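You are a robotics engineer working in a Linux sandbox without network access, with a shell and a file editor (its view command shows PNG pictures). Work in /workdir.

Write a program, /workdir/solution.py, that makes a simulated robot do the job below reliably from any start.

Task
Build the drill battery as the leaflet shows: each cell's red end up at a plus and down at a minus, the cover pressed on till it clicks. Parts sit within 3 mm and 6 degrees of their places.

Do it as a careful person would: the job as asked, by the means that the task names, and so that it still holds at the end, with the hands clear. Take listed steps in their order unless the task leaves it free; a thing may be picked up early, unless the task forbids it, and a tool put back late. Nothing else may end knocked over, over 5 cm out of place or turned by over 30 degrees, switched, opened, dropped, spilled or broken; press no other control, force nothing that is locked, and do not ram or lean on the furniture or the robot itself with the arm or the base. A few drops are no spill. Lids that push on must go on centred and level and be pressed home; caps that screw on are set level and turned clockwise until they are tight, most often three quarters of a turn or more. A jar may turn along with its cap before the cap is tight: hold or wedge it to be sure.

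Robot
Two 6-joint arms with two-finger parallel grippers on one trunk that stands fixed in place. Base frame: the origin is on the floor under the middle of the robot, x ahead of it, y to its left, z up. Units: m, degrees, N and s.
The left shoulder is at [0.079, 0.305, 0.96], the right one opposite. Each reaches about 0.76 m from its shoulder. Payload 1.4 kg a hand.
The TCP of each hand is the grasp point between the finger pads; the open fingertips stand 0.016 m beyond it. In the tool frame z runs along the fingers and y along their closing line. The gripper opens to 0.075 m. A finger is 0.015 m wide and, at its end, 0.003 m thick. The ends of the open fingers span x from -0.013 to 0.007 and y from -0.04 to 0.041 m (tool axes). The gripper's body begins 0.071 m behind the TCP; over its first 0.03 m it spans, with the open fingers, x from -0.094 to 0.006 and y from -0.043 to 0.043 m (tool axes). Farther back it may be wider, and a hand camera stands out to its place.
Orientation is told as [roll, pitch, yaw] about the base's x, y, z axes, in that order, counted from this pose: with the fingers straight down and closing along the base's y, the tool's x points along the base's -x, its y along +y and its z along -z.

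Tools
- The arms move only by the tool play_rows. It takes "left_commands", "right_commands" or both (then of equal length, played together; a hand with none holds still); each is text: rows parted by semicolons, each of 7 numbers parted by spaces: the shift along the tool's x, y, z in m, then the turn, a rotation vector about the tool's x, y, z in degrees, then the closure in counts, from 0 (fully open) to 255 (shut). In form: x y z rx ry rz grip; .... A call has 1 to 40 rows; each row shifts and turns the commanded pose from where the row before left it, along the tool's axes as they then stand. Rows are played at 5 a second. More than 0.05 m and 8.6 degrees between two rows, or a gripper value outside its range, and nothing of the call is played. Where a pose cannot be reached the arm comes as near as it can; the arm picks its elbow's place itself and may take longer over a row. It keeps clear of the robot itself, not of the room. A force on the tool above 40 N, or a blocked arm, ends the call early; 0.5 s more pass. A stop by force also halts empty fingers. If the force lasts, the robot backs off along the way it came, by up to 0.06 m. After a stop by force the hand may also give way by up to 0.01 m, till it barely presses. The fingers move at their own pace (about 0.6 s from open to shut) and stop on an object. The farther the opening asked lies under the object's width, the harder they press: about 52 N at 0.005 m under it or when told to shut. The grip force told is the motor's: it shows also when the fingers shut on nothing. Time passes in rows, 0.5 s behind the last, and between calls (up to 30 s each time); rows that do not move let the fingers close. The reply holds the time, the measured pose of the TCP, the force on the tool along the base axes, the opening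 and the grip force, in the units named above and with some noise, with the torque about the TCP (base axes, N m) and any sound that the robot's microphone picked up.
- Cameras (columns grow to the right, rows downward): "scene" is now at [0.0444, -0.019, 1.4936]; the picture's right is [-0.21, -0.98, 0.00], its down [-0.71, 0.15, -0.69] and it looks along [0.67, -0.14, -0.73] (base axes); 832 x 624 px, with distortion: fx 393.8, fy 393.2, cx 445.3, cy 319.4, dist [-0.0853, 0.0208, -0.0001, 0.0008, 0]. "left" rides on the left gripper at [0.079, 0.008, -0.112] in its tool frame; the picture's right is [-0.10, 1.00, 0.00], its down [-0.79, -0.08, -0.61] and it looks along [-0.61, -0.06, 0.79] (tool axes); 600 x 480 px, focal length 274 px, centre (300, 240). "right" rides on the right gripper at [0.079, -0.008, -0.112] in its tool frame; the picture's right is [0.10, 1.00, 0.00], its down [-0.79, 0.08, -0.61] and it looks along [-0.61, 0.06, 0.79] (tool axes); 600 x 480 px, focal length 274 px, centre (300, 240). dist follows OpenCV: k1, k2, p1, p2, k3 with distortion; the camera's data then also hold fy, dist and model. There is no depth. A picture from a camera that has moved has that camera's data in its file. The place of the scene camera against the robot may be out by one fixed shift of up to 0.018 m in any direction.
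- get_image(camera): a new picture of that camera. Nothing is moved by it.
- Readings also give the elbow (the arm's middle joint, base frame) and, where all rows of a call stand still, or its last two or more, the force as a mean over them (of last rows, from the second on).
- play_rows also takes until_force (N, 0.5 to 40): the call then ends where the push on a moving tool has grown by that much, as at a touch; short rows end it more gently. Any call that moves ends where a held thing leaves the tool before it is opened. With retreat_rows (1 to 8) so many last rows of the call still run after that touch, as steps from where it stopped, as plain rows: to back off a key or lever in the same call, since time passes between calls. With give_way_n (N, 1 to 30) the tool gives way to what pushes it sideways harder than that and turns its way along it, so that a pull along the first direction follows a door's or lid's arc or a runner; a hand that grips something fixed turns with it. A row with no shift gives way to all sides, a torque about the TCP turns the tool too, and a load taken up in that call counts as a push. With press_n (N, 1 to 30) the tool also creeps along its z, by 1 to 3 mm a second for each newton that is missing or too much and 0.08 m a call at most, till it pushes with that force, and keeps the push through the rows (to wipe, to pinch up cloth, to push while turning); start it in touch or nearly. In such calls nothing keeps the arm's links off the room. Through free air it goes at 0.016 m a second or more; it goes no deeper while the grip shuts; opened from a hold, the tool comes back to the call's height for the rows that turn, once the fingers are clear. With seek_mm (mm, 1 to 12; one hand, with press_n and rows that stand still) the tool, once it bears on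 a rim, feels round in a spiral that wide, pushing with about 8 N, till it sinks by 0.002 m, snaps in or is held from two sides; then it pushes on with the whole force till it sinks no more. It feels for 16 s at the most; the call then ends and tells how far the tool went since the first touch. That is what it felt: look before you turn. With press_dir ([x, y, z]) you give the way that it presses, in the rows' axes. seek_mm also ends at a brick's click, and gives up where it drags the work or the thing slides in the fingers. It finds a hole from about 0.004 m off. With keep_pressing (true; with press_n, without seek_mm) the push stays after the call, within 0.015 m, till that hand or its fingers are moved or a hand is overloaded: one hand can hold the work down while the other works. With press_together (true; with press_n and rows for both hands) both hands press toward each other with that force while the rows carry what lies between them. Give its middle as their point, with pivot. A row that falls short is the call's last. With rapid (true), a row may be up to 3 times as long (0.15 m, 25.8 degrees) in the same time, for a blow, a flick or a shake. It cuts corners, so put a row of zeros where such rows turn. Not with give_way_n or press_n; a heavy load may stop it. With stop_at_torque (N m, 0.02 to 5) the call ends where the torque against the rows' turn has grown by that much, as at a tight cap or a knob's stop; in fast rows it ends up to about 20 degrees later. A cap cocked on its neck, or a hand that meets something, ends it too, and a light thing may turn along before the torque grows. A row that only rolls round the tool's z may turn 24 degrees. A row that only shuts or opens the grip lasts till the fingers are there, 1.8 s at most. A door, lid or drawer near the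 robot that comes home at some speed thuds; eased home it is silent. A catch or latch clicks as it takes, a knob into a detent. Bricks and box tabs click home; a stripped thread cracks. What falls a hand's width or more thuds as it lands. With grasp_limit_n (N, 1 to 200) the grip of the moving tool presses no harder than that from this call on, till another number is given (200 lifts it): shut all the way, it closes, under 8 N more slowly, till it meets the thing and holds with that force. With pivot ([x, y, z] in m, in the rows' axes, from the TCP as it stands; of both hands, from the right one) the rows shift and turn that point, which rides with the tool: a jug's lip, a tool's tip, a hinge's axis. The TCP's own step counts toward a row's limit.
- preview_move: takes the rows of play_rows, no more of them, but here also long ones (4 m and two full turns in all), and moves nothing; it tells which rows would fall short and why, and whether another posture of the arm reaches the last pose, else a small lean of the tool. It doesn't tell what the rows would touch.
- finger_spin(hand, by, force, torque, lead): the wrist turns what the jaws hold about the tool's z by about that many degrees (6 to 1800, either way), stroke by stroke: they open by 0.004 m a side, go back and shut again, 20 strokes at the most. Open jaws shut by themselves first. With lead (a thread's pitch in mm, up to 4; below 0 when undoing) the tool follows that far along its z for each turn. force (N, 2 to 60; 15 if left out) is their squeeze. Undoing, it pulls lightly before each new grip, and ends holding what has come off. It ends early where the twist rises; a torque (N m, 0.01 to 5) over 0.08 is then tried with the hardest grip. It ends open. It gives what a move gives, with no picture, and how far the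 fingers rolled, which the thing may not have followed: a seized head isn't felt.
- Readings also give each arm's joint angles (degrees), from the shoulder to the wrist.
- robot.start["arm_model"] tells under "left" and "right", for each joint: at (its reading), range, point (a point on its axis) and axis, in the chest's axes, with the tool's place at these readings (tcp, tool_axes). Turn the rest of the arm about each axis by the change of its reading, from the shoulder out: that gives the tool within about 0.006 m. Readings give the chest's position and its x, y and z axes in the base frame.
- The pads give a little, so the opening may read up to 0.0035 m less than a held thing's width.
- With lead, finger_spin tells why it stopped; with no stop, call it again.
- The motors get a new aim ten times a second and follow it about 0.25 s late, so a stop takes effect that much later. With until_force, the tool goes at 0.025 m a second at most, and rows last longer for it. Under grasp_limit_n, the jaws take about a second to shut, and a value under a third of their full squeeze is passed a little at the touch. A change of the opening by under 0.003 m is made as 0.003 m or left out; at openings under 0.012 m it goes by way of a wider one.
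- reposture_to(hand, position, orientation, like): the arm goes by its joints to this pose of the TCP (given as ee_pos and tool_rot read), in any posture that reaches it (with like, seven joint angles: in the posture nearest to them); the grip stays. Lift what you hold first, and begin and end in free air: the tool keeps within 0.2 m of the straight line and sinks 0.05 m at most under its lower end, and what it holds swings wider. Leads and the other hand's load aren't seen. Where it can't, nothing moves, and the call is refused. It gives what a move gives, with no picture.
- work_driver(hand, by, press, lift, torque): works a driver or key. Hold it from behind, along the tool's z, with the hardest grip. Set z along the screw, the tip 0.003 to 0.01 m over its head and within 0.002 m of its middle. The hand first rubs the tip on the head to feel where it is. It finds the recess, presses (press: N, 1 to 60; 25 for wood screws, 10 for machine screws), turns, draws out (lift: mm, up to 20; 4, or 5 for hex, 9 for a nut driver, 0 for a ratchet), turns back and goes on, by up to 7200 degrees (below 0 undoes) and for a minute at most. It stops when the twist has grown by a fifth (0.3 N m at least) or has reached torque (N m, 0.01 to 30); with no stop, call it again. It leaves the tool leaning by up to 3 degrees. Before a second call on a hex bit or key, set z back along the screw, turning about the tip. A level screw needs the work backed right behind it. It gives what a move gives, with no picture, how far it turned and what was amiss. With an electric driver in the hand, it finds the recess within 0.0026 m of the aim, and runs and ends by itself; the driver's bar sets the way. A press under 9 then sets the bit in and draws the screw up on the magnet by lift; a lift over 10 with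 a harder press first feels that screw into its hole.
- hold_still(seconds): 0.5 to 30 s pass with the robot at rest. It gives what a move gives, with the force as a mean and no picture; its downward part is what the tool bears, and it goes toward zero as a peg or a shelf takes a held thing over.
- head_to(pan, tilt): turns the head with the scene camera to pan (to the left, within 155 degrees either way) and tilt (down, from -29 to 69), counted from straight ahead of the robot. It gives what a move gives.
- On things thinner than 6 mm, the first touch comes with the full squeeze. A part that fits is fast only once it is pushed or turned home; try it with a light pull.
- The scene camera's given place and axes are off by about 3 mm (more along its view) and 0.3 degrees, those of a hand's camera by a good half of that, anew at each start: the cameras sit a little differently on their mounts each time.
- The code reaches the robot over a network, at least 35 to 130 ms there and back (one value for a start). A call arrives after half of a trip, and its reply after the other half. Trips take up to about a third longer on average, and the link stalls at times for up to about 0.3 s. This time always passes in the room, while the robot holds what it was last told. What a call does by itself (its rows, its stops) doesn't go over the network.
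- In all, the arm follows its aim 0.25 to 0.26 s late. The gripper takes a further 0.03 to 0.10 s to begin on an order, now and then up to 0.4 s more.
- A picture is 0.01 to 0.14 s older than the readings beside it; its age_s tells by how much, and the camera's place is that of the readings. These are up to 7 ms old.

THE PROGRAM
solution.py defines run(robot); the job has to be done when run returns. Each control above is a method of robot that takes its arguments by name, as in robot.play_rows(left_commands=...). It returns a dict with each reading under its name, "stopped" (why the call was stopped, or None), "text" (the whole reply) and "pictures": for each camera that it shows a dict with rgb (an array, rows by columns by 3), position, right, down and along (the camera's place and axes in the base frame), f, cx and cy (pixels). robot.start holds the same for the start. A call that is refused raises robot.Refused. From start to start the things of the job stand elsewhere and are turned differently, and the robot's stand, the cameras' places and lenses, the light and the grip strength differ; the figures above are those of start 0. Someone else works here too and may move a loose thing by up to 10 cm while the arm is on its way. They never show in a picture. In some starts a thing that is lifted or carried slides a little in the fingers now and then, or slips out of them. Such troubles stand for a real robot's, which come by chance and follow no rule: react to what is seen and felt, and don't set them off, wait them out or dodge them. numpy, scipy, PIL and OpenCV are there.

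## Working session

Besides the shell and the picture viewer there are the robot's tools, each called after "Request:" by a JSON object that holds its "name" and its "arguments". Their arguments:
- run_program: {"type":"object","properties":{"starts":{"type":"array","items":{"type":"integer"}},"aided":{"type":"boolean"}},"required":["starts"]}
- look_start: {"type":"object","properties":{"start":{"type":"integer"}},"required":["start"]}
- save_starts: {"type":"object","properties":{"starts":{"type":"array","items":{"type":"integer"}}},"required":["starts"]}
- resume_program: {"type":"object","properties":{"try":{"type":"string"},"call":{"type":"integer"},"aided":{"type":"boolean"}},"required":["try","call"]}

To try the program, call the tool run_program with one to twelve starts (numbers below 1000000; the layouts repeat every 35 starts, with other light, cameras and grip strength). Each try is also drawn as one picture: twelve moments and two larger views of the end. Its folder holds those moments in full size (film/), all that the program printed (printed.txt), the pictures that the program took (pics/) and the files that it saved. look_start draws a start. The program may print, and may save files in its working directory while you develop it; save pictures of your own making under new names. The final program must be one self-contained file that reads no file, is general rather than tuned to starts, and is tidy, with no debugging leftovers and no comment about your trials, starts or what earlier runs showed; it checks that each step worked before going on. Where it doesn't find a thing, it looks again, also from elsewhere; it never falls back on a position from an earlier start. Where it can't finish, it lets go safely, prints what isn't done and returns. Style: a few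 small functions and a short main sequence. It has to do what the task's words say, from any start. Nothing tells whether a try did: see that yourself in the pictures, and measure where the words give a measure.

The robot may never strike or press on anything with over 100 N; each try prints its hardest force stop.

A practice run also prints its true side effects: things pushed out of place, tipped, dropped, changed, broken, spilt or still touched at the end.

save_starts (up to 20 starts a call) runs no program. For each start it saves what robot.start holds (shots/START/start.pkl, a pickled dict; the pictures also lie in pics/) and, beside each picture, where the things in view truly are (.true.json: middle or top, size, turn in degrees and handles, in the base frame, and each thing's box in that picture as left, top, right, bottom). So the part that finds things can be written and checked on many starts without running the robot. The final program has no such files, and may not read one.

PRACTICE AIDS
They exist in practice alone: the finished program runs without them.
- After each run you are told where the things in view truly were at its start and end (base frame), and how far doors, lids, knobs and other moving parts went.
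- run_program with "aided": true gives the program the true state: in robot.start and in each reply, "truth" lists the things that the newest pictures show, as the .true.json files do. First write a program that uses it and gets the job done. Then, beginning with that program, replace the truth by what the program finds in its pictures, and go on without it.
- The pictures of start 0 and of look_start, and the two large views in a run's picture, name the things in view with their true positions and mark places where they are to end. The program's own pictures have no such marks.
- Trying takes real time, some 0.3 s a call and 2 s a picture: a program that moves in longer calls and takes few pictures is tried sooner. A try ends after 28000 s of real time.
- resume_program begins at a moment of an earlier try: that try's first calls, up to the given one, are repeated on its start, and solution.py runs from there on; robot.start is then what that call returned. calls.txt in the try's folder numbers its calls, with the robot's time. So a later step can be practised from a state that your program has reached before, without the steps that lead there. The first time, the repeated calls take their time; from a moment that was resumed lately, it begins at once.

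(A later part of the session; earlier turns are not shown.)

Request:
{"name": "run_program", "arguments": {"starts": [402,403,414,409,410,411,413,400,396,417]}}

```text
start 402: the program ran to its end; ended at 1117 s after 533 calls; force stops 0; side effects: none; picture: runs/041_start402/film.png
truly, at the start (base frame, m): battery case middle [0.537, 0.025, 0.771], turned -164.0 degrees; battery cell middle [0.398, 0.379, 0.761], turned 107.0 degrees; battery cell middle [0.515, 0.285, 0.765], turned 90.0 degrees; battery cell middle [0.559, 0.425, 0.761], turned 179.0 degrees; battery cell middle [0.657, 0.39, 0.761], turned 35.0 degrees; battery cell middle [0.519, -0.154, 0.765], turned 90.0 degrees; battery cell middle [0.519, -0.209, 0.765], turned 90.0 degrees; battery cell middle [0.519, -0.264, 0.765], turned 90.0 degrees; battery cell middle [0.579, -0.154, 0.765], turned 90.0 degrees; battery cell middle [0.778, -0.197, 0.761], turned -113.0 degrees; link board middle [0.42, 0.246, 0.765], turned 77.0 degrees; battery cover middle [0.418, -0.164, 0.77], turned -99.0 degrees; punch box middle [0.33, -0.54, 0.748], turned -4.0 degrees; brown mailer left inner wall middle [0.348, -0.642, 0.741], turned to -0.0 degrees (shut 90.0, open 0.0); brown mailer left wall top middle [0.348, -0.674, 0.741], turned to -0.0 degrees (shut 90.0, open 0.0); brown mailer left front ear middle [0.273, -0.719, 0.741], turned to -0.0 degrees (shut 90.0, open 0.0)
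truly, at the end (base frame, m): battery case middle [0.535, 0.092, 0.771], turned -44.0 degrees; battery cell middle [0.526, 0.118, 0.768], turned 52.0 degrees; battery cell middle [0.509, 0.136, 0.768], turned 77.0 degrees; battery cell middle [0.545, 0.101, 0.768], turned 43.0 degrees; battery cell middle [0.562, 0.084, 0.768], turned 76.0 degrees; battery cell middle [0.527, 0.083, 0.768], turned -70.0 degrees; battery cell middle [0.58, 0.066, 0.768], turned 59.0 degrees; battery cell middle [0.491, 0.118, 0.768], turned 169.0 degrees; battery cell middle [0.544, 0.066, 0.768], turned 90.0 degrees; battery cell middle [0.509, 0.1, 0.768], turned 71.0 degrees; battery cell middle [0.826, -0.202, 0.761], turned 140.0 degrees; link board middle [0.42, 0.246, 0.765], turned 77.0 degrees; battery cover middle [0.418, -0.164, 0.77], turned -99.0 degrees; punch box middle [0.33, -0.54, 0.748], turned -4.0 degrees; brown mailer left inner wall middle [0.348, -0.642, 0.741], turned to -0.0 degrees (shut 90.0, open 0.0); brown mailer left wall top middle [0.348, -0.674, 0.741], turned to -0.0 degrees (shut 90.0, open 0.0)
truly, parts that move: brown mailer left inner wall turns from 90 (shut) to 0 (open) degrees: -0 at the start, -0 to -0 on the way, -0 at the end; brown mailer left wall top turns from 90 (shut) to 0 (open) degrees: -0 at the start, -0 to -0 on the way, -0 at the end; brown mailer left front ear turns from 90 (shut) to 0 (open) degrees: -0 at the start, -0 to -0 on the way, -0 at the end
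Stopped because the cell with its red end up cannot be fetched. Still to be fitted: {'cell with its red end up': 1, 'link board': 1, 'cover': 1}.

start 403: the program ran to its end; ended at 585 s after 340 calls; force stops 0; side effects: none; picture: runs/041_start403/film.png
truly, at the start (base frame, m): battery case middle [0.384, -0.053, 0.771], turned -85.0 degrees; battery cell middle [0.371, 0.359, 0.761], turned 129.0 degrees; battery cell middle [0.341, 0.225, 0.765], turned 82.0 degrees; battery cell middle [0.333, 0.171, 0.765], turned 82.0 degrees; battery cell middle [0.457, 0.35, 0.761], turned -77.0 degrees; battery cell middle [0.486, 0.177, 0.761], turned 93.0 degrees; battery cell middle [0.414, -0.244, 0.765], turned 89.0 degrees; battery cell middle [0.329, -0.288, 0.761], turned -131.0 degrees; battery cell middle [0.412, -0.354, 0.765], turned 89.0 degrees; battery cell middle [0.474, -0.244, 0.765], turned 89.0 degrees; battery cell middle [0.473, -0.299, 0.765], turned 89.0 degrees; link board middle [0.256, 0.268, 0.765], turned 92.0 degrees; battery cover middle [0.271, -0.092, 0.77], turned 111.0 degrees; punch box middle [0.18, -0.59, 0.748], turned -4.0 degrees; brown mailer left inner wall middle [0.198, -0.692, 0.741], turned to -0.0 degrees (shut 90.0, open 0.0); cell block middle [0.371, 0.221, 0.748], turned -98.0 degrees
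truly, at the end (base frame, m): battery case middle [0.385, -0.053, 0.771], turned -85.0 degrees; link board middle [0.385, -0.053, 0.815], turned -85.0 degrees; battery cover middle [0.385, -0.053, 0.796], turned -85.0 degrees; punch box middle [0.18, -0.59, 0.748], turned -4.0 degrees; brown mailer left inner wall middle [0.198, -0.692, 0.741], turned to -0.0 degrees (shut 90.0, open 0.0); hand crank middle [0.44, 0.661, 0.79], turned 90.0 degrees; brown mailer left wall top middle [0.198, -0.724, 0.741], turned to -0.0 degrees (shut 90.0, open 0.0); small grindstone middle [0.34, 0.725, 0.748], turned -90.0 degrees; brown mailer left outer wall middle [0.198, -0.757, 0.741], turned to -0.0 degrees (shut 90.0, open 0.0); tool rest middle [0.44, 0.742, 0.786], turned -90.0 degrees; cell block middle [0.442, -0.299, 0.748], turned -91.0 degrees; brown mailer left back ear middle [0.273, -0.77, 0.741], turned to 0.0 degrees (shut 90.0, open 0.0); brown mailer left front ear middle [0.123, -0.77, 0.741], turned to -0.0 degrees (shut 90.0, open 0.0); cell block middle [0.371, 0.221, 0.748], turned -98.0 degrees; brown mailer left lid wing middle [0.35, -0.777, 0.741], turned to 0.0 degrees (shut 90.0, open 0.0); peg block middle [0.44, 0.75, 0.758], turned -90.0 degrees
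truly, parts that move: brown mailer left inner wall turns from 90 (shut) to 0 (open) degrees: -0 at the start, -0 to -0 on the way, -0 at the end; brown mailer left wall top turns from 90 (shut) to 0 (open) degrees: -0 at the start, -0 to -0 on the way, -0 at the end; brown mailer left outer wall turns from 90 (shut) to 0 (open) degrees: -0 at the start, -0 to -0 on the way, -0 at the end; brown mailer left back ear turns from 90 (shut) to 0 (open) degrees: 0 at the start, 0 to 0 on the way, 0 at the end; brown mailer left front ear turns from 90 (shut) to 0 (open) degrees: -0 at the start, -0 to -0 on the way, -0 at the end; brown mailer left lid wing turns from 90 (shut) to 0 (open) degrees: 0 at the start, 0 to 0 on the way, 0 at the end

start 414: the program ran to its end; ended at 558 s after 340 calls; force stops 0; side effects: none; picture: runs/041_start414/film.png
truly, at the start (base frame, m): battery case middle [0.42, 0.12, 0.771], turned -63.0 degrees; battery cell middle [0.443, 0.465, 0.761], turned -157.0 degrees; battery cell middle [0.356, 0.323, 0.765], turned 86.0 degrees; battery cell middle [0.351, 0.269, 0.765], turned 86.0 degrees; battery cell middle [0.496, 0.422, 0.761], turned 24.0 degrees; battery cell middle [0.497, 0.35, 0.761], turned 23.0 degrees; battery cell middle [0.4, -0.102, 0.765], turned 91.0 degrees; battery cell middle [0.345, -0.207, 0.761], turned -74.0 degrees; battery cell middle [0.402, -0.212, 0.765], turned 91.0 degrees; battery cell middle [0.46, -0.101, 0.765], turned 91.0 degrees; battery cell middle [0.461, -0.156, 0.765], turned 91.0 degrees; link board middle [0.276, 0.223, 0.765], turned -88.0 degrees; battery cover middle [0.252, -0.03, 0.77], turned -80.0 degrees; cell block middle [0.385, 0.321, 0.748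], turned -94.0 degrees; cell block middle [0.431, -0.156, 0.748], turned -89.0 degrees; leaflet middle [0.63, 0.132, 0.873], turned -88.0 degrees
truly, at the end (base frame, m): battery case middle [0.421, 0.121, 0.771], turned -63.0 degrees; link board middle [0.421, 0.12, 0.815], turned -63.0 degrees; battery cover middle [0.421, 0.121, 0.796], turned -63.0 degrees; punch box middle [0.18, -0.49, 0.748], turned -4.0 degrees; brown mailer left inner wall middle [0.198, -0.592, 0.741], turned to -0.0 degrees (shut 90.0, open 0.0); brown mailer left wall top middle [0.198, -0.624, 0.741], turned to -0.0 degrees (shut 90.0, open 0.0); brown mailer left outer wall middle [0.198, -0.657, 0.741], turned to -0.0 degrees (shut 90.0, open 0.0); brown mailer left back ear middle [0.273, -0.67, 0.741], turned to 0.0 degrees (shut 90.0, open 0.0); brown mailer left front ear middle [0.123, -0.67, 0.741], turned to -0.0 degrees (shut 90.0, open 0.0); cell block middle [0.386, 0.321, 0.748], turned -94.0 degrees; brown mailer left lid wing middle [0.35, -0.677, 0.741], turned to 0.0 degrees (shut 90.0, open 0.0); brown mailer middle [0.198, -0.765, 0.741], turned -90.0 degrees; brown mailer back wall middle [0.275, -0.765, 0.741], turned to -0.0 degrees (shut 90.0, open 0.0); brown mailer front wall middle [0.121, -0.765, 0.741], turned to 0.0 degrees (shut 90.0, open 0.0); brown mailer lid middle [0.35, -0.765, 0.741], turned to -0.0 degrees (shut 90.0, open 0.0); hand crank middle [0.44, 0.761, 0.79], turned 90.0 degrees
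truly, parts that move: brown mailer left inner wall turns from 90 (shut) to 0 (open) degrees: -0 at the start, -0 to -0 on the way, -0 at the end; brown mailer left wall top turns from 90 (shut) to 0 (open) degrees: -0 at the start, -0 to -0 on the way, -0 at the end; brown mailer left outer wall turns from 90 (shut) to 0 (open) degrees: -0 at the start, -0 to -0 on the way, -0 at the end; brown mailer left back ear turns from 90 (shut) to 0 (open) degrees: 0 at the start, 0 to 0 on the way, 0 at the end; brown mailer left front ear turns from 90 (shut) to 0 (open) degrees: -0 at the start, -0 to -0 on the way, -0 at the end; brown mailer left lid wing turns from 90 (shut) to 0 (open) degrees: 0 at the start, 0 to 0 on the way, 0 at the end; brown mailer back wall turns from 90 (shut) to 0 (open) degrees: -0 at the start, -0 to -0 on the way, -0 at the end; brown mailer front wall turns from 90 (shut) to 0 (open) degrees: 0 at the start, 0 to 0 on the way, 0 at the end

start 409: the program ran to its end; ended at 632 s after 359 calls; force stops 0; side effects: none; picture: runs/041_start409/film.png
truly, at the start (base frame, m): battery case middle [0.465, -0.019, 0.771], turned 119.0 degrees; battery cell middle [0.386, 0.361, 0.761], turned -120.0 degrees; battery cell middle [0.467, 0.221, 0.765], turned 85.0 degrees; battery cell middle [0.463, 0.166, 0.765], turned 85.0 degrees; battery cell middle [0.601, 0.291, 0.761], turned 5.0 degrees; battery cell middle [0.527, 0.216, 0.765], turned 85.0 degrees; battery cell middle [0.432, -0.239, 0.765], turned 116.0 degrees; battery cell middle [0.456, -0.289, 0.765], turned 116.0 degrees; battery cell middle [0.481, -0.338, 0.765], turned 116.0 degrees; battery cell middle [0.486, -0.213, 0.765], turned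 116.0 degrees; battery cell middle [0.51, -0.262, 0.765], turned 116.0 degrees; link board middle [0.377, 0.235, 0.765], turned 81.0 degrees; battery cover middle [0.325, -0.172, 0.77], turned 99.0 degrees; cell block middle [0.483, -0.275, 0.748], turned -64.0 degrees; cell block middle [0.497, 0.218, 0.748], turned -95.0 degrees; hand crank middle [0.49, 0.661, 0.79], turned 90.0 degrees
truly, at the end (base frame, m): battery case middle [0.419, 0.015, 0.771], turned 93.0 degrees; battery cell middle [0.409, -0.036, 0.768], turned 58.0 degrees; battery cell middle [0.405, 0.065, 0.768], turned 15.0 degrees; battery cell middle [0.407, 0.014, 0.768], turned -167.0 degrees; battery cell middle [0.405, 0.039, 0.768], turned -168.0 degrees; battery cell middle [0.408, -0.01, 0.768], turned -136.0 degrees; link board middle [0.42, 0.015, 0.815], turned 93.0 degrees; battery cover middle [0.419, 0.015, 0.796], turned 92.0 degrees; punch box middle [0.23, -0.59, 0.748], turned -4.0 degrees; brown mailer left inner wall middle [0.248, -0.692, 0.741], turned to -0.0 degrees (shut 90.0, open 0.0); brown mailer left wall top middle [0.248, -0.724, 0.741], turned to -0.0 degrees (shut 90.0, open 0.0); brown mailer left outer wall middle [0.248, -0.757, 0.741], turned to -0.0 degrees (shut 90.0, open 0.0); hand crank middle [0.49, 0.661, 0.79], turned 90.0 degrees; small grindstone middle [0.39, 0.725, 0.748], turned -90.0 degrees; brown mailer left front ear middle [0.173, -0.77, 0.741], turned to -0.0 degrees (shut 90.0, open 0.0); brown mailer left back ear middle [0.323, -0.77, 0.741], turned to 0.0 degrees (shut 90.0, open 0.0)
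truly, parts that move: brown mailer left inner wall turns from 90 (shut) to 0 (open) degrees: -0 at the start, -0 to -0 on the way, -0 at the end; brown mailer left wall top turns from 90 (shut) to 0 (open) degrees: -0 at the start, -0 to -0 on the way, -0 at the end; brown mailer left outer wall turns from 90 (shut) to 0 (open) degrees: -0 at the start, -0 to -0 on the way, -0 at the end; brown mailer left front ear turns from 90 (shut) to 0 (open) degrees: -0 at the start, -0 to -0 on the way, -0 at the end; brown mailer left back ear turns from 90 (shut) to 0 (open) degrees: 0 at the start, 0 to 0 on the way, 0 at the end

start 410: the program ran to its end; ended at 1154 s after 477 calls; force stops 0; side effects: none; picture: runs/041_start410/film.png
truly, at the start (base frame, m): battery case middle [0.461, 0.015, 0.77], turned 37.0 degrees; battery cell middle [0.592, 0.395, 0.761], turned 179.0 degrees; battery cell middle [0.525, 0.28, 0.765], turned 90.0 degrees; battery cell middle [0.525, 0.225, 0.765], turned 90.0 degrees; battery cell middle [0.675, 0.309, 0.761], turned 7.0 degrees; battery cell middle [0.651, 0.216, 0.761], turned -134.0 degrees; battery cell middle [0.505, -0.191, 0.765], turned 97.0 degrees; battery cell middle [0.512, -0.245, 0.765], turned 97.0 degrees; battery cell middle [0.519, -0.3, 0.765], turned 97.0 degrees; battery cell middle [0.565, -0.183, 0.765], turned 97.0 degrees; battery cell middle [0.704, -0.214, 0.761], turned 20.0 degrees; link board middle [0.433, 0.264, 0.765], turned -89.0 degrees; battery cover middle [0.415, -0.155, 0.77], turned -87.0 degrees; punch box middle [0.33, -0.54, 0.748], turned -4.0 degrees; brown mailer left inner wall middle [0.348, -0.642, 0.741], turned to -0.0 degrees (shut 90.0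, open 0.0); brown mailer left wall top middle [0.348, -0.674, 0.741], turned to -0.0 degrees (shut 90.0, open 0.0)
truly, at the end (base frame, m): battery case middle [0.513, 0.043, 0.771], turned -90.0 degrees; battery cell middle [0.525, 0.067, 0.768], turned 90.0 degrees; battery cell middle [0.525, 0.093, 0.768], turned 32.0 degrees; battery cell middle [0.525, 0.043, 0.768], turned 27.0 degrees; battery cell middle [0.5, 0.042, 0.768], turned -38.0 degrees; battery cell middle [0.525, 0.018, 0.768], turned 148.0 degrees; battery cell middle [0.525, -0.007, 0.768], turned 161.0 degrees; battery cell middle [0.5, 0.093, 0.768], turned 143.0 degrees; battery cell middle [0.5, 0.068, 0.768], turned 130.0 degrees; battery cell middle [0.501, 0.018, 0.768], turned 129.0 degrees; battery cell middle [0.868, -0.305, 0.751], turned 136.0 degrees; link board middle [0.433, 0.264, 0.765], turned -89.0 degrees; battery cover middle [0.415, -0.155, 0.77], turned -87.0 degrees; punch box middle [0.33, -0.54, 0.748], turned -4.0 degrees; brown mailer left inner wall middle [0.348, -0.642, 0.741], turned to -0.0 degrees (shut 90.0, open 0.0); brown mailer left wall top middle [0.348, -0.674, 0.741], turned to -0.0 degrees (shut 90.0, open 0.0)
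truly, parts that move: brown mailer left inner wall turns from 90 (shut) to 0 (open) degrees: -0 at the start, -0 to -0 on the way, -0 at the end; brown mailer left wall top turns from 90 (shut) to 0 (open) degrees: -0 at the start, -0 to -0 on the way, -0 at the end; brown mailer left front ear turns from 90 (shut) to 0 (open) degrees: -0 at the start, -0 to -0 on the way, -0 at the end; brown mailer left lid wing turns from 90 (shut) to 0 (open) degrees: 0 at the start, 0 to 0 on the way, 0 at the end
Stopped because the cell with its red end up is not where it was. Still to be fitted: {'cell with its red end up': 1, 'link board': 1, 'cover': 1}.

start 411: the program ran to its end; ended at 620 s after 383 calls; force stops 0; side effects: none; picture: runs/041_start411/film.png
truly, at the start (base frame, m): battery case middle [0.5, 0.061, 0.771], turned 52.0 degrees; battery cell middle [0.365, 0.398, 0.761], turned 110.0 degrees; battery cell middle [0.406, 0.315, 0.765], turned 112.0 degrees; battery cell middle [0.426, 0.264, 0.765], turned 112.0 degrees; battery cell middle [0.561, 0.33, 0.761], turned 61.0 degrees; battery cell middle [0.522, -0.132, 0.765], turned 82.0 degrees; battery cell middle [0.514, -0.187, 0.765], turned 82.0 degrees; battery cell middle [0.507, -0.241, 0.765], turned 82.0 degrees; battery cell middle [0.581, -0.141, 0.765], turned 82.0 degrees; battery cell middle [0.574, -0.195, 0.765], turned 82.0 degrees; link board middle [0.37, 0.064, 0.765], turned 97.0 degrees; battery cover middle [0.386, -0.137, 0.77], turned -67.0 degrees; punch box middle [0.28, -0.49, 0.748], turned -4.0 degrees; brown mailer left inner wall middle [0.298, -0.592, 0.741], turned to -0.0 degrees (shut 90.0, open 0.0); brown mailer left wall top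 middle [0.298, -0.624, 0.741], turned to -0.0 degrees (shut 90.0, open 0.0); brown mailer left outer wall middle [0.298, -0.657, 0.741], turned to -0.0 degrees (shut 90.0, open 0.0)
truly, at the end (base frame, m): battery case middle [0.487, 0.027, 0.771], turned 2.0 degrees; battery cell middle [0.461, 0.039, 0.768], turned 98.0 degrees; battery cell middle [0.486, 0.04, 0.768], turned 114.0 degrees; battery cell middle [0.536, 0.042, 0.768], turned 81.0 degrees; battery cell middle [0.511, 0.041, 0.768], turned 59.0 degrees; battery cell middle [0.436, 0.038, 0.768], turned 111.0 degrees; link board middle [0.487, 0.027, 0.815], turned 2.0 degrees; battery cover middle [0.487, 0.027, 0.796], turned 2.0 degrees; punch box middle [0.28, -0.49, 0.748], turned -4.0 degrees; brown mailer left inner wall middle [0.298, -0.592, 0.741], turned to -0.0 degrees (shut 90.0, open 0.0); brown mailer left wall top middle [0.298, -0.624, 0.741], turned to -0.0 degrees (shut 90.0, open 0.0); brown mailer left front ear middle [0.223, -0.67, 0.741], turned to -0.0 degrees (shut 90.0, open 0.0); brown mailer left outer wall middle [0.298, -0.657, 0.741], turned to -0.0 degrees (shut 90.0, open 0.0); brown mailer left back ear middle [0.373, -0.67, 0.741], turned to 0.0 degrees (shut 90.0, open 0.0); cell block middle [0.433, 0.326, 0.748], turned -69.0 degrees; brown mailer front wall middle [0.221, -0.765, 0.741], turned to 0.0 degrees (shut 90.0, open 0.0)
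truly, parts that move: brown mailer left inner wall turns from 90 (shut) to 0 (open) degrees: -0 at the start, -0 to -0 on the way, -0 at the end; brown mailer left wall top turns from 90 (shut) to 0 (open) degrees: -0 at the start, -0 to -0 on the way, -0 at the end; brown mailer left outer wall turns from 90 (shut) to 0 (open) degrees: -0 at the start, -0 to -0 on the way, -0 at the end; brown mailer left front ear turns from 90 (shut) to 0 (open) degrees: -0 at the start, -0 to -0 on the way, -0 at the end; brown mailer left back ear turns from 90 (shut) to 0 (open) degrees: 0 at the start, 0 to 0 on the way, 0 at the end; brown mailer front wall turns from 90 (shut) to 0 (open) degrees: 0 at the start, 0 to 0 on the way, 0 at the end

start 413: the program ran to its end; ended at 684 s after 425 calls; force stops 0; side effects: none; picture: runs/041_start413/film.png
truly, at the start (base frame, m): battery case middle [0.566, -0.174, 0.771], turned -29.0 degrees; battery cell middle [0.46, 0.254, 0.761], turned 28.0 degrees; battery cell middle [0.53, 0.147, 0.765], turned 86.0 degrees; battery cell middle [0.526, 0.092, 0.765], turned 86.0 degrees; battery cell middle [0.575, 0.273, 0.761], turned 131.0 degrees; battery cell middle [0.683, 0.152, 0.761], turned -109.0 degrees; battery cell middle [0.527, -0.304, 0.765], turned 95.0 degrees; battery cell middle [0.537, -0.414, 0.765], turned 95.0 degrees; battery cell middle [0.586, -0.299, 0.765], turned 95.0 degrees; battery cell middle [0.661, -0.36, 0.761], turned -180.0 degrees; link board middle [0.447, 0.083, 0.765], turned -100.0 degrees; battery cover middle [0.424, -0.336, 0.77], turned -82.0 degrees; small grindstone middle [0.49, 0.625, 0.748], turned -90.0 degrees; hand crank middle [0.59, 0.561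, 0.79], turned 90.0 degrees; cell block middle [0.561, -0.356, 0.748], turned -85.0 degrees; cell block middle [0.56, 0.145, 0.748], turned -94.0 degrees
truly, at the end (base frame, m): battery case middle [0.514, -0.058, 0.771], turned -89.0 degrees; battery cell middle [0.501, -0.059, 0.768], turned -1.0 degrees; battery cell middle [0.503, -0.083, 0.768], turned 73.0 degrees; battery cell middle [0.503, -0.108, 0.768], turned -166.0 degrees; battery cell middle [0.501, -0.034, 0.768], turned 142.0 degrees; battery cell middle [0.501, -0.009, 0.768], turned -147.0 degrees; link board middle [0.514, -0.058, 0.815], turned -89.0 degrees; battery cover middle [0.514, -0.058, 0.796], turned -89.0 degrees; punch box middle [0.33, -0.69, 0.748], turned -4.0 degrees; small grindstone middle [0.49, 0.625, 0.748], turned -90.0 degrees; brown mailer left inner wall middle [0.348, -0.792, 0.741], turned to -0.0 degrees (shut 90.0, open 0.0); hand crank middle [0.59, 0.561, 0.79], turned 90.0 degrees
truly, parts that move: brown mailer left inner wall turns from 90 (shut) to 0 (open) degrees: -0 at the start, -0 to -0 on the way, -0 at the end

start 400: the program ran to its end; ended at 556 s after 329 calls; force stops 0; side effects: none; picture: runs/041_start400/film.png
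truly, at the start (base frame, m): battery case middle [0.409, 0.051, 0.771], turned 124.0 degrees; battery cell middle [0.274, 0.321, 0.761], turned 57.0 degrees; battery cell middle [0.375, 0.23, 0.765], turned 90.0 degrees; battery cell middle [0.375, 0.175, 0.765], turned 90.0 degrees; battery cell middle [0.327, 0.344, 0.761], turned -27.0 degrees; battery cell middle [0.539, 0.306, 0.761], turned -80.0 degrees; battery cell middle [0.383, -0.191, 0.765], turned 92.0 degrees; battery cell middle [0.385, -0.246, 0.765], turned 92.0 degrees; battery cell middle [0.386, -0.301, 0.765], turned 92.0 degrees; battery cell middle [0.443, -0.189, 0.765], turned 92.0 degrees; battery cell middle [0.533, -0.273, 0.761], turned -155.0 degrees; link board middle [0.254, 0.098, 0.765], turned -86.0 degrees; battery cover middle [0.287, -0.139, 0.77], turned -78.0 degrees; cell block middle [0.415, -0.245, 0.748], turned -88.0 degrees; hand crank middle [0.44, 0.661, 0.79], turned 90.0 degrees; cell block middle [0.405, 0.23, 0.748], turned -90.0 degrees
truly, at the end (base frame, m): battery case middle [0.409, 0.051, 0.771], turned 124.0 degrees; link board middle [0.409, 0.051, 0.815], turned 124.0 degrees; battery cover middle [0.409, 0.051, 0.796], turned 124.0 degrees; punch box middle [0.18, -0.59, 0.748], turned -4.0 degrees; brown mailer left inner wall middle [0.198, -0.692, 0.741], turned to -0.0 degrees (shut 90.0, open 0.0); brown mailer left wall top middle [0.198, -0.724, 0.741], turned to -0.0 degrees (shut 90.0, open 0.0); brown mailer left outer wall middle [0.198, -0.757, 0.741], turned to -0.0 degrees (shut 90.0, open 0.0); brown mailer left back ear middle [0.273, -0.77, 0.741], turned to 0.0 degrees (shut 90.0, open 0.0); brown mailer left front ear middle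 [0.123, -0.77, 0.741], turned to -0.0 degrees (shut 90.0, open 0.0); cell block middle [0.405, 0.23, 0.748], turned -90.0 degrees; brown mailer left lid wing middle [0.35, -0.777, 0.741], turned to 0.0 degrees (shut 90.0, open 0.0); cell block middle [0.414, -0.245, 0.748], turned -88.0 degrees; peg block middle [0.44, 0.75, 0.758], turned -90.0 degrees
truly, parts that move: brown mailer left inner wall turns from 90 (shut) to 0 (open) degrees: -0 at the start, -0 to -0 on the way, -0 at the end; brown mailer left wall top turns from 90 (shut) to 0 (open) degrees: -0 at the start, -0 to -0 on the way, -0 at the end; brown mailer left outer wall turns from 90 (shut) to 0 (open) degrees: -0 at the start, -0 to -0 on the way, -0 at the end; brown mailer left back ear turns from 90 (shut) to 0 (open) degrees: 0 at the start, 0 to 0 on the way, 0 at the end; brown mailer left front ear turns from 90 (shut) to 0 (open) degrees: -0 at the start, -0 to -0 on the way, -0 at the end; brown mailer left lid wing turns from 90 (shut) to 0 (open) degrees: 0 at the start, 0 to 0 on the way, 0 at the end

start 396: the program ran to its end; ended at 635 s after 380 calls; force stops 0; side effects: none; picture: runs/041_start396/film.png
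truly, at the start (base frame, m): battery case middle [0.573, -0.105, 0.771], turned -177.0 degrees; battery cell middle [0.592, 0.346, 0.761], turned -119.0 degrees; battery cell middle [0.514, 0.225, 0.765], turned 88.0 degrees; battery cell middle [0.513, 0.171, 0.765], turned 88.0 degrees; battery cell middle [0.576, 0.278, 0.765], turned 88.0 degrees; battery cell middle [0.652, 0.175, 0.761], turned 76.0 degrees; battery cell middle [0.529, -0.247, 0.765], turned 77.0 degrees; battery cell middle [0.516, -0.3, 0.765], turned 77.0 degrees; battery cell middle [0.504, -0.354, 0.765], turned 77.0 degrees; battery cell middle [0.587, -0.26, 0.765], turned 77.0 degrees; battery cell middle [0.696, -0.29, 0.761], turned -51.0 degrees; link board middle [0.427, 0.22, 0.765], turned -95.0 degrees; battery cover middle [0.406, -0.147, 0.77], turned 99.0 degrees; cell block middle [0.546, -0.307, 0.748], turned -103.0 degrees; cell block middle [0.544, 0.225, 0.748], turned -92.0 degrees; small grindstone middle [0.49, 0.725, 0.748], turned -90.0 degrees
truly, at the end (base frame, m): battery case middle [0.513, -0.046, 0.771], turned 105.0 degrees; battery cell middle [0.525, -0.043, 0.768], turned -147.0 degrees; battery cell middle [0.531, -0.067, 0.768], turned 70.0 degrees; battery cell middle [0.518, -0.018, 0.768], turned 74.0 degrees; battery cell middle [0.494, -0.025, 0.768], turned 46.0 degrees; battery cell middle [0.512, 0.006, 0.768], turned 62.0 degrees; battery cell middle [0.5, -0.049, 0.768], turned 170.0 degrees; battery cell middle [0.507, -0.073, 0.768], turned 169.0 degrees; battery cell middle [0.513, -0.097, 0.768], turned 62.0 degrees; battery cell middle [0.488, 0.0, 0.768], turned 167.0 degrees; battery cell middle [0.537, -0.09, 0.768], turned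 -21.0 degrees; link board middle [0.513, -0.046, 0.815], turned 105.0 degrees; battery cover middle [0.513, -0.046, 0.796], turned 105.0 degrees; punch box middle [0.33, -0.59, 0.748], turned -4.0 degrees; brown mailer left inner wall middle [0.348, -0.692, 0.741], turned to -0.0 degrees (shut 90.0, open 0.0); brown mailer left wall top middle [0.348, -0.724, 0.741], turned to -0.0 degrees (shut 90.0, open 0.0)
truly, parts that move: brown mailer left inner wall turns from 90 (shut) to 0 (open) degrees: -0 at the start, -0 to -0 on the way, -0 at the end; brown mailer left wall top turns from 90 (shut) to 0 (open) degrees: -0 at the start, -0 to -0 on the way, -0 at the end; brown mailer left outer wall turns from 90 (shut) to 0 (open) degrees: -0 at the start, -0 to -0 on the way, -0 at the end

start 417: the program ran to its end; ended at 654 s after 371 calls; force stops 0; side effects: none; picture: runs/041_start417/film.png
truly, at the start (base frame, m): battery case middle [0.387, -0.091, 0.771], turned 146.0 degrees; battery cell middle [0.26, 0.296, 0.761], turned -151.0 degrees; battery cell middle [0.378, 0.163, 0.765], turned 95.0 degrees; battery cell middle [0.382, 0.108, 0.765], turned 95.0 degrees; battery cell middle [0.38, 0.288, 0.761], turned 106.0 degrees; battery cell middle [0.549, 0.249, 0.761], turned 69.0 degrees; battery cell middle [0.375, -0.255, 0.765], turned 90.0 degrees; battery cell middle [0.375, -0.31, 0.765], turned 90.0 degrees; battery cell middle [0.375, -0.365, 0.765], turned 90.0 degrees; battery cell middle [0.435, -0.255, 0.765], turned 90.0 degrees; battery cell middle [0.58, -0.292, 0.761], turned -82.0 degrees; link board middle [0.268, 0.155, 0.765], turned -115.0 degrees; battery cover middle [0.265, -0.259,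 0.77], turned -95.0 degrees; cell block middle [0.405, -0.31, 0.748], turned -90.0 degrees; hand crank middle [0.44, 0.611, 0.79], turned 90.0 degrees; cell block middle [0.407, 0.165, 0.748], turned -85.0 degrees
truly, at the end (base frame, m): battery case middle [0.387, -0.006, 0.771], turned -147.0 degrees; battery cell middle [0.422, 0.031, 0.768], turned 109.0 degrees; battery cell middle [0.359, -0.01, 0.768], turned 86.0 degrees; battery cell middle [0.401, 0.018, 0.768], turned 99.0 degrees; battery cell middle [0.38, 0.004, 0.768], turned 117.0 degrees; battery cell middle [0.338, -0.024, 0.768], turned -61.0 degrees; link board middle [0.387, -0.006, 0.815], turned -147.0 degrees; battery cover middle [0.387, -0.006, 0.796], turned -147.0 degrees; punch box middle [0.18, -0.64, 0.748], turned -4.0 degrees; hand crank middle [0.44, 0.611, 0.79], turned 90.0 degrees; small grindstone middle [0.34, 0.675, 0.748], turned -90.0 degrees; cell block middle [0.406, -0.31, 0.748], turned -90.0 degrees; tool rest middle [0.44, 0.692, 0.786], turned -90.0 degrees; brown mailer left inner wall middle [0.198, -0.742, 0.741], turned to -0.0 degrees (shut 90.0, open 0.0); brown mailer left wall top middle [0.198, -0.774, 0.741], turned to -0.0 degrees (shut 90.0, open 0.0); peg block middle [0.44, 0.7, 0.758], turned -90.0 degrees
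truly, parts that move: brown mailer left inner wall turns from 90 (shut) to 0 (open) degrees: -0 at the start, -0 to -0 on the way, -0 at the end; brown mailer left wall top turns from 90 (shut) to 0 (open) degrees: -0 at the start, -0 to -0 on the way, -0 at the end
```

```bash
cd /workdir && wc -l parts/*.py && cat t81.py t82.py && ls runs/041_start402 runs/041_start402/pics | head -30
```

```text
  117 parts/a_geometry.py
  128 parts/b_shapes.py
  208 parts/c_vision.py
  185 parts/d_arm.py
  187 parts/e_survey.py
  171 parts/f_plan.py
  527 parts/g_job.py
   41 parts/z_debug.py
 1564 total
import sys,cv2,numpy as np,glob,os
d=sys.argv[1];a,b=int(sys.argv[2]),int(sys.argv[3]);out=sys.argv[4] if len(sys.argv)>4 else 'a'
ims=[]
for f in sorted(glob.glob(d+'/pics/*.png')):
    n=int(os.path.basename(f)[:3])
    if not a<=n<=b: continue
    im=cv2.imread(f);im=im[150:480,210:640] if 'scene' in f else im[::-1,::-1]
    im=cv2.resize(im,(320,256))
    cv2.putText(im,os.path.basename(f),(5,18),0,0.6,(0,0,255),2);ims.append(im)
print(len(ims))
while len(ims)%6:ims.append(ims[0]*0)
cv2.imwrite('v/%s.png'%out,np.vstack([np.hstack(ims[i:i+6]) for i in range(0,len(ims),6)]))
import sys,cv2,numpy as np,glob,os
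rows=[]
def g(f): return (255*(cv2.imread(f)/255)**0.7).astype(np.uint8)
for a in sys.argv[1:]:
    run,nth=a.split(':');fs=sorted(glob.glob('runs/%s/pics/*.png'%run));k=[i for i,f in enumerate(fs) if 'scene' in f][int(nth)]
    r=[]
    for f in fs[k-4:k+2]:
        im=g(f);im=im[170:540,180:700] if 'scene' in f else im[::-1,::-1][130:,90:510]
        im=cv2.resize(im,(320,256));cv2.putText(im,'%s %s'%(run.split('start')[1],os.path.basename(f)),(5,18),0,0.6,(0,0,255),2);r.append(im)
    rows.append(np.hstack(r))
cv2.imwrite('v/a.png',np.vstack(rows))
runs/041_start402:
calls.txt
film
film.png
pics
printed.txt
solution.py

runs/041_start402/pics:
000_left.json
000_left.png
000_right.json
000_right.png
000_scene.json
000_scene.png
005_scene.json
005_scene.png
009_left.json
009_left.png
011_left.json
011_left.png
017_right.json
017_right.png
019_right.json
019_right.png
023_scene.json
023_scene.png
028_left.json
028_left.png
030_left.json
```

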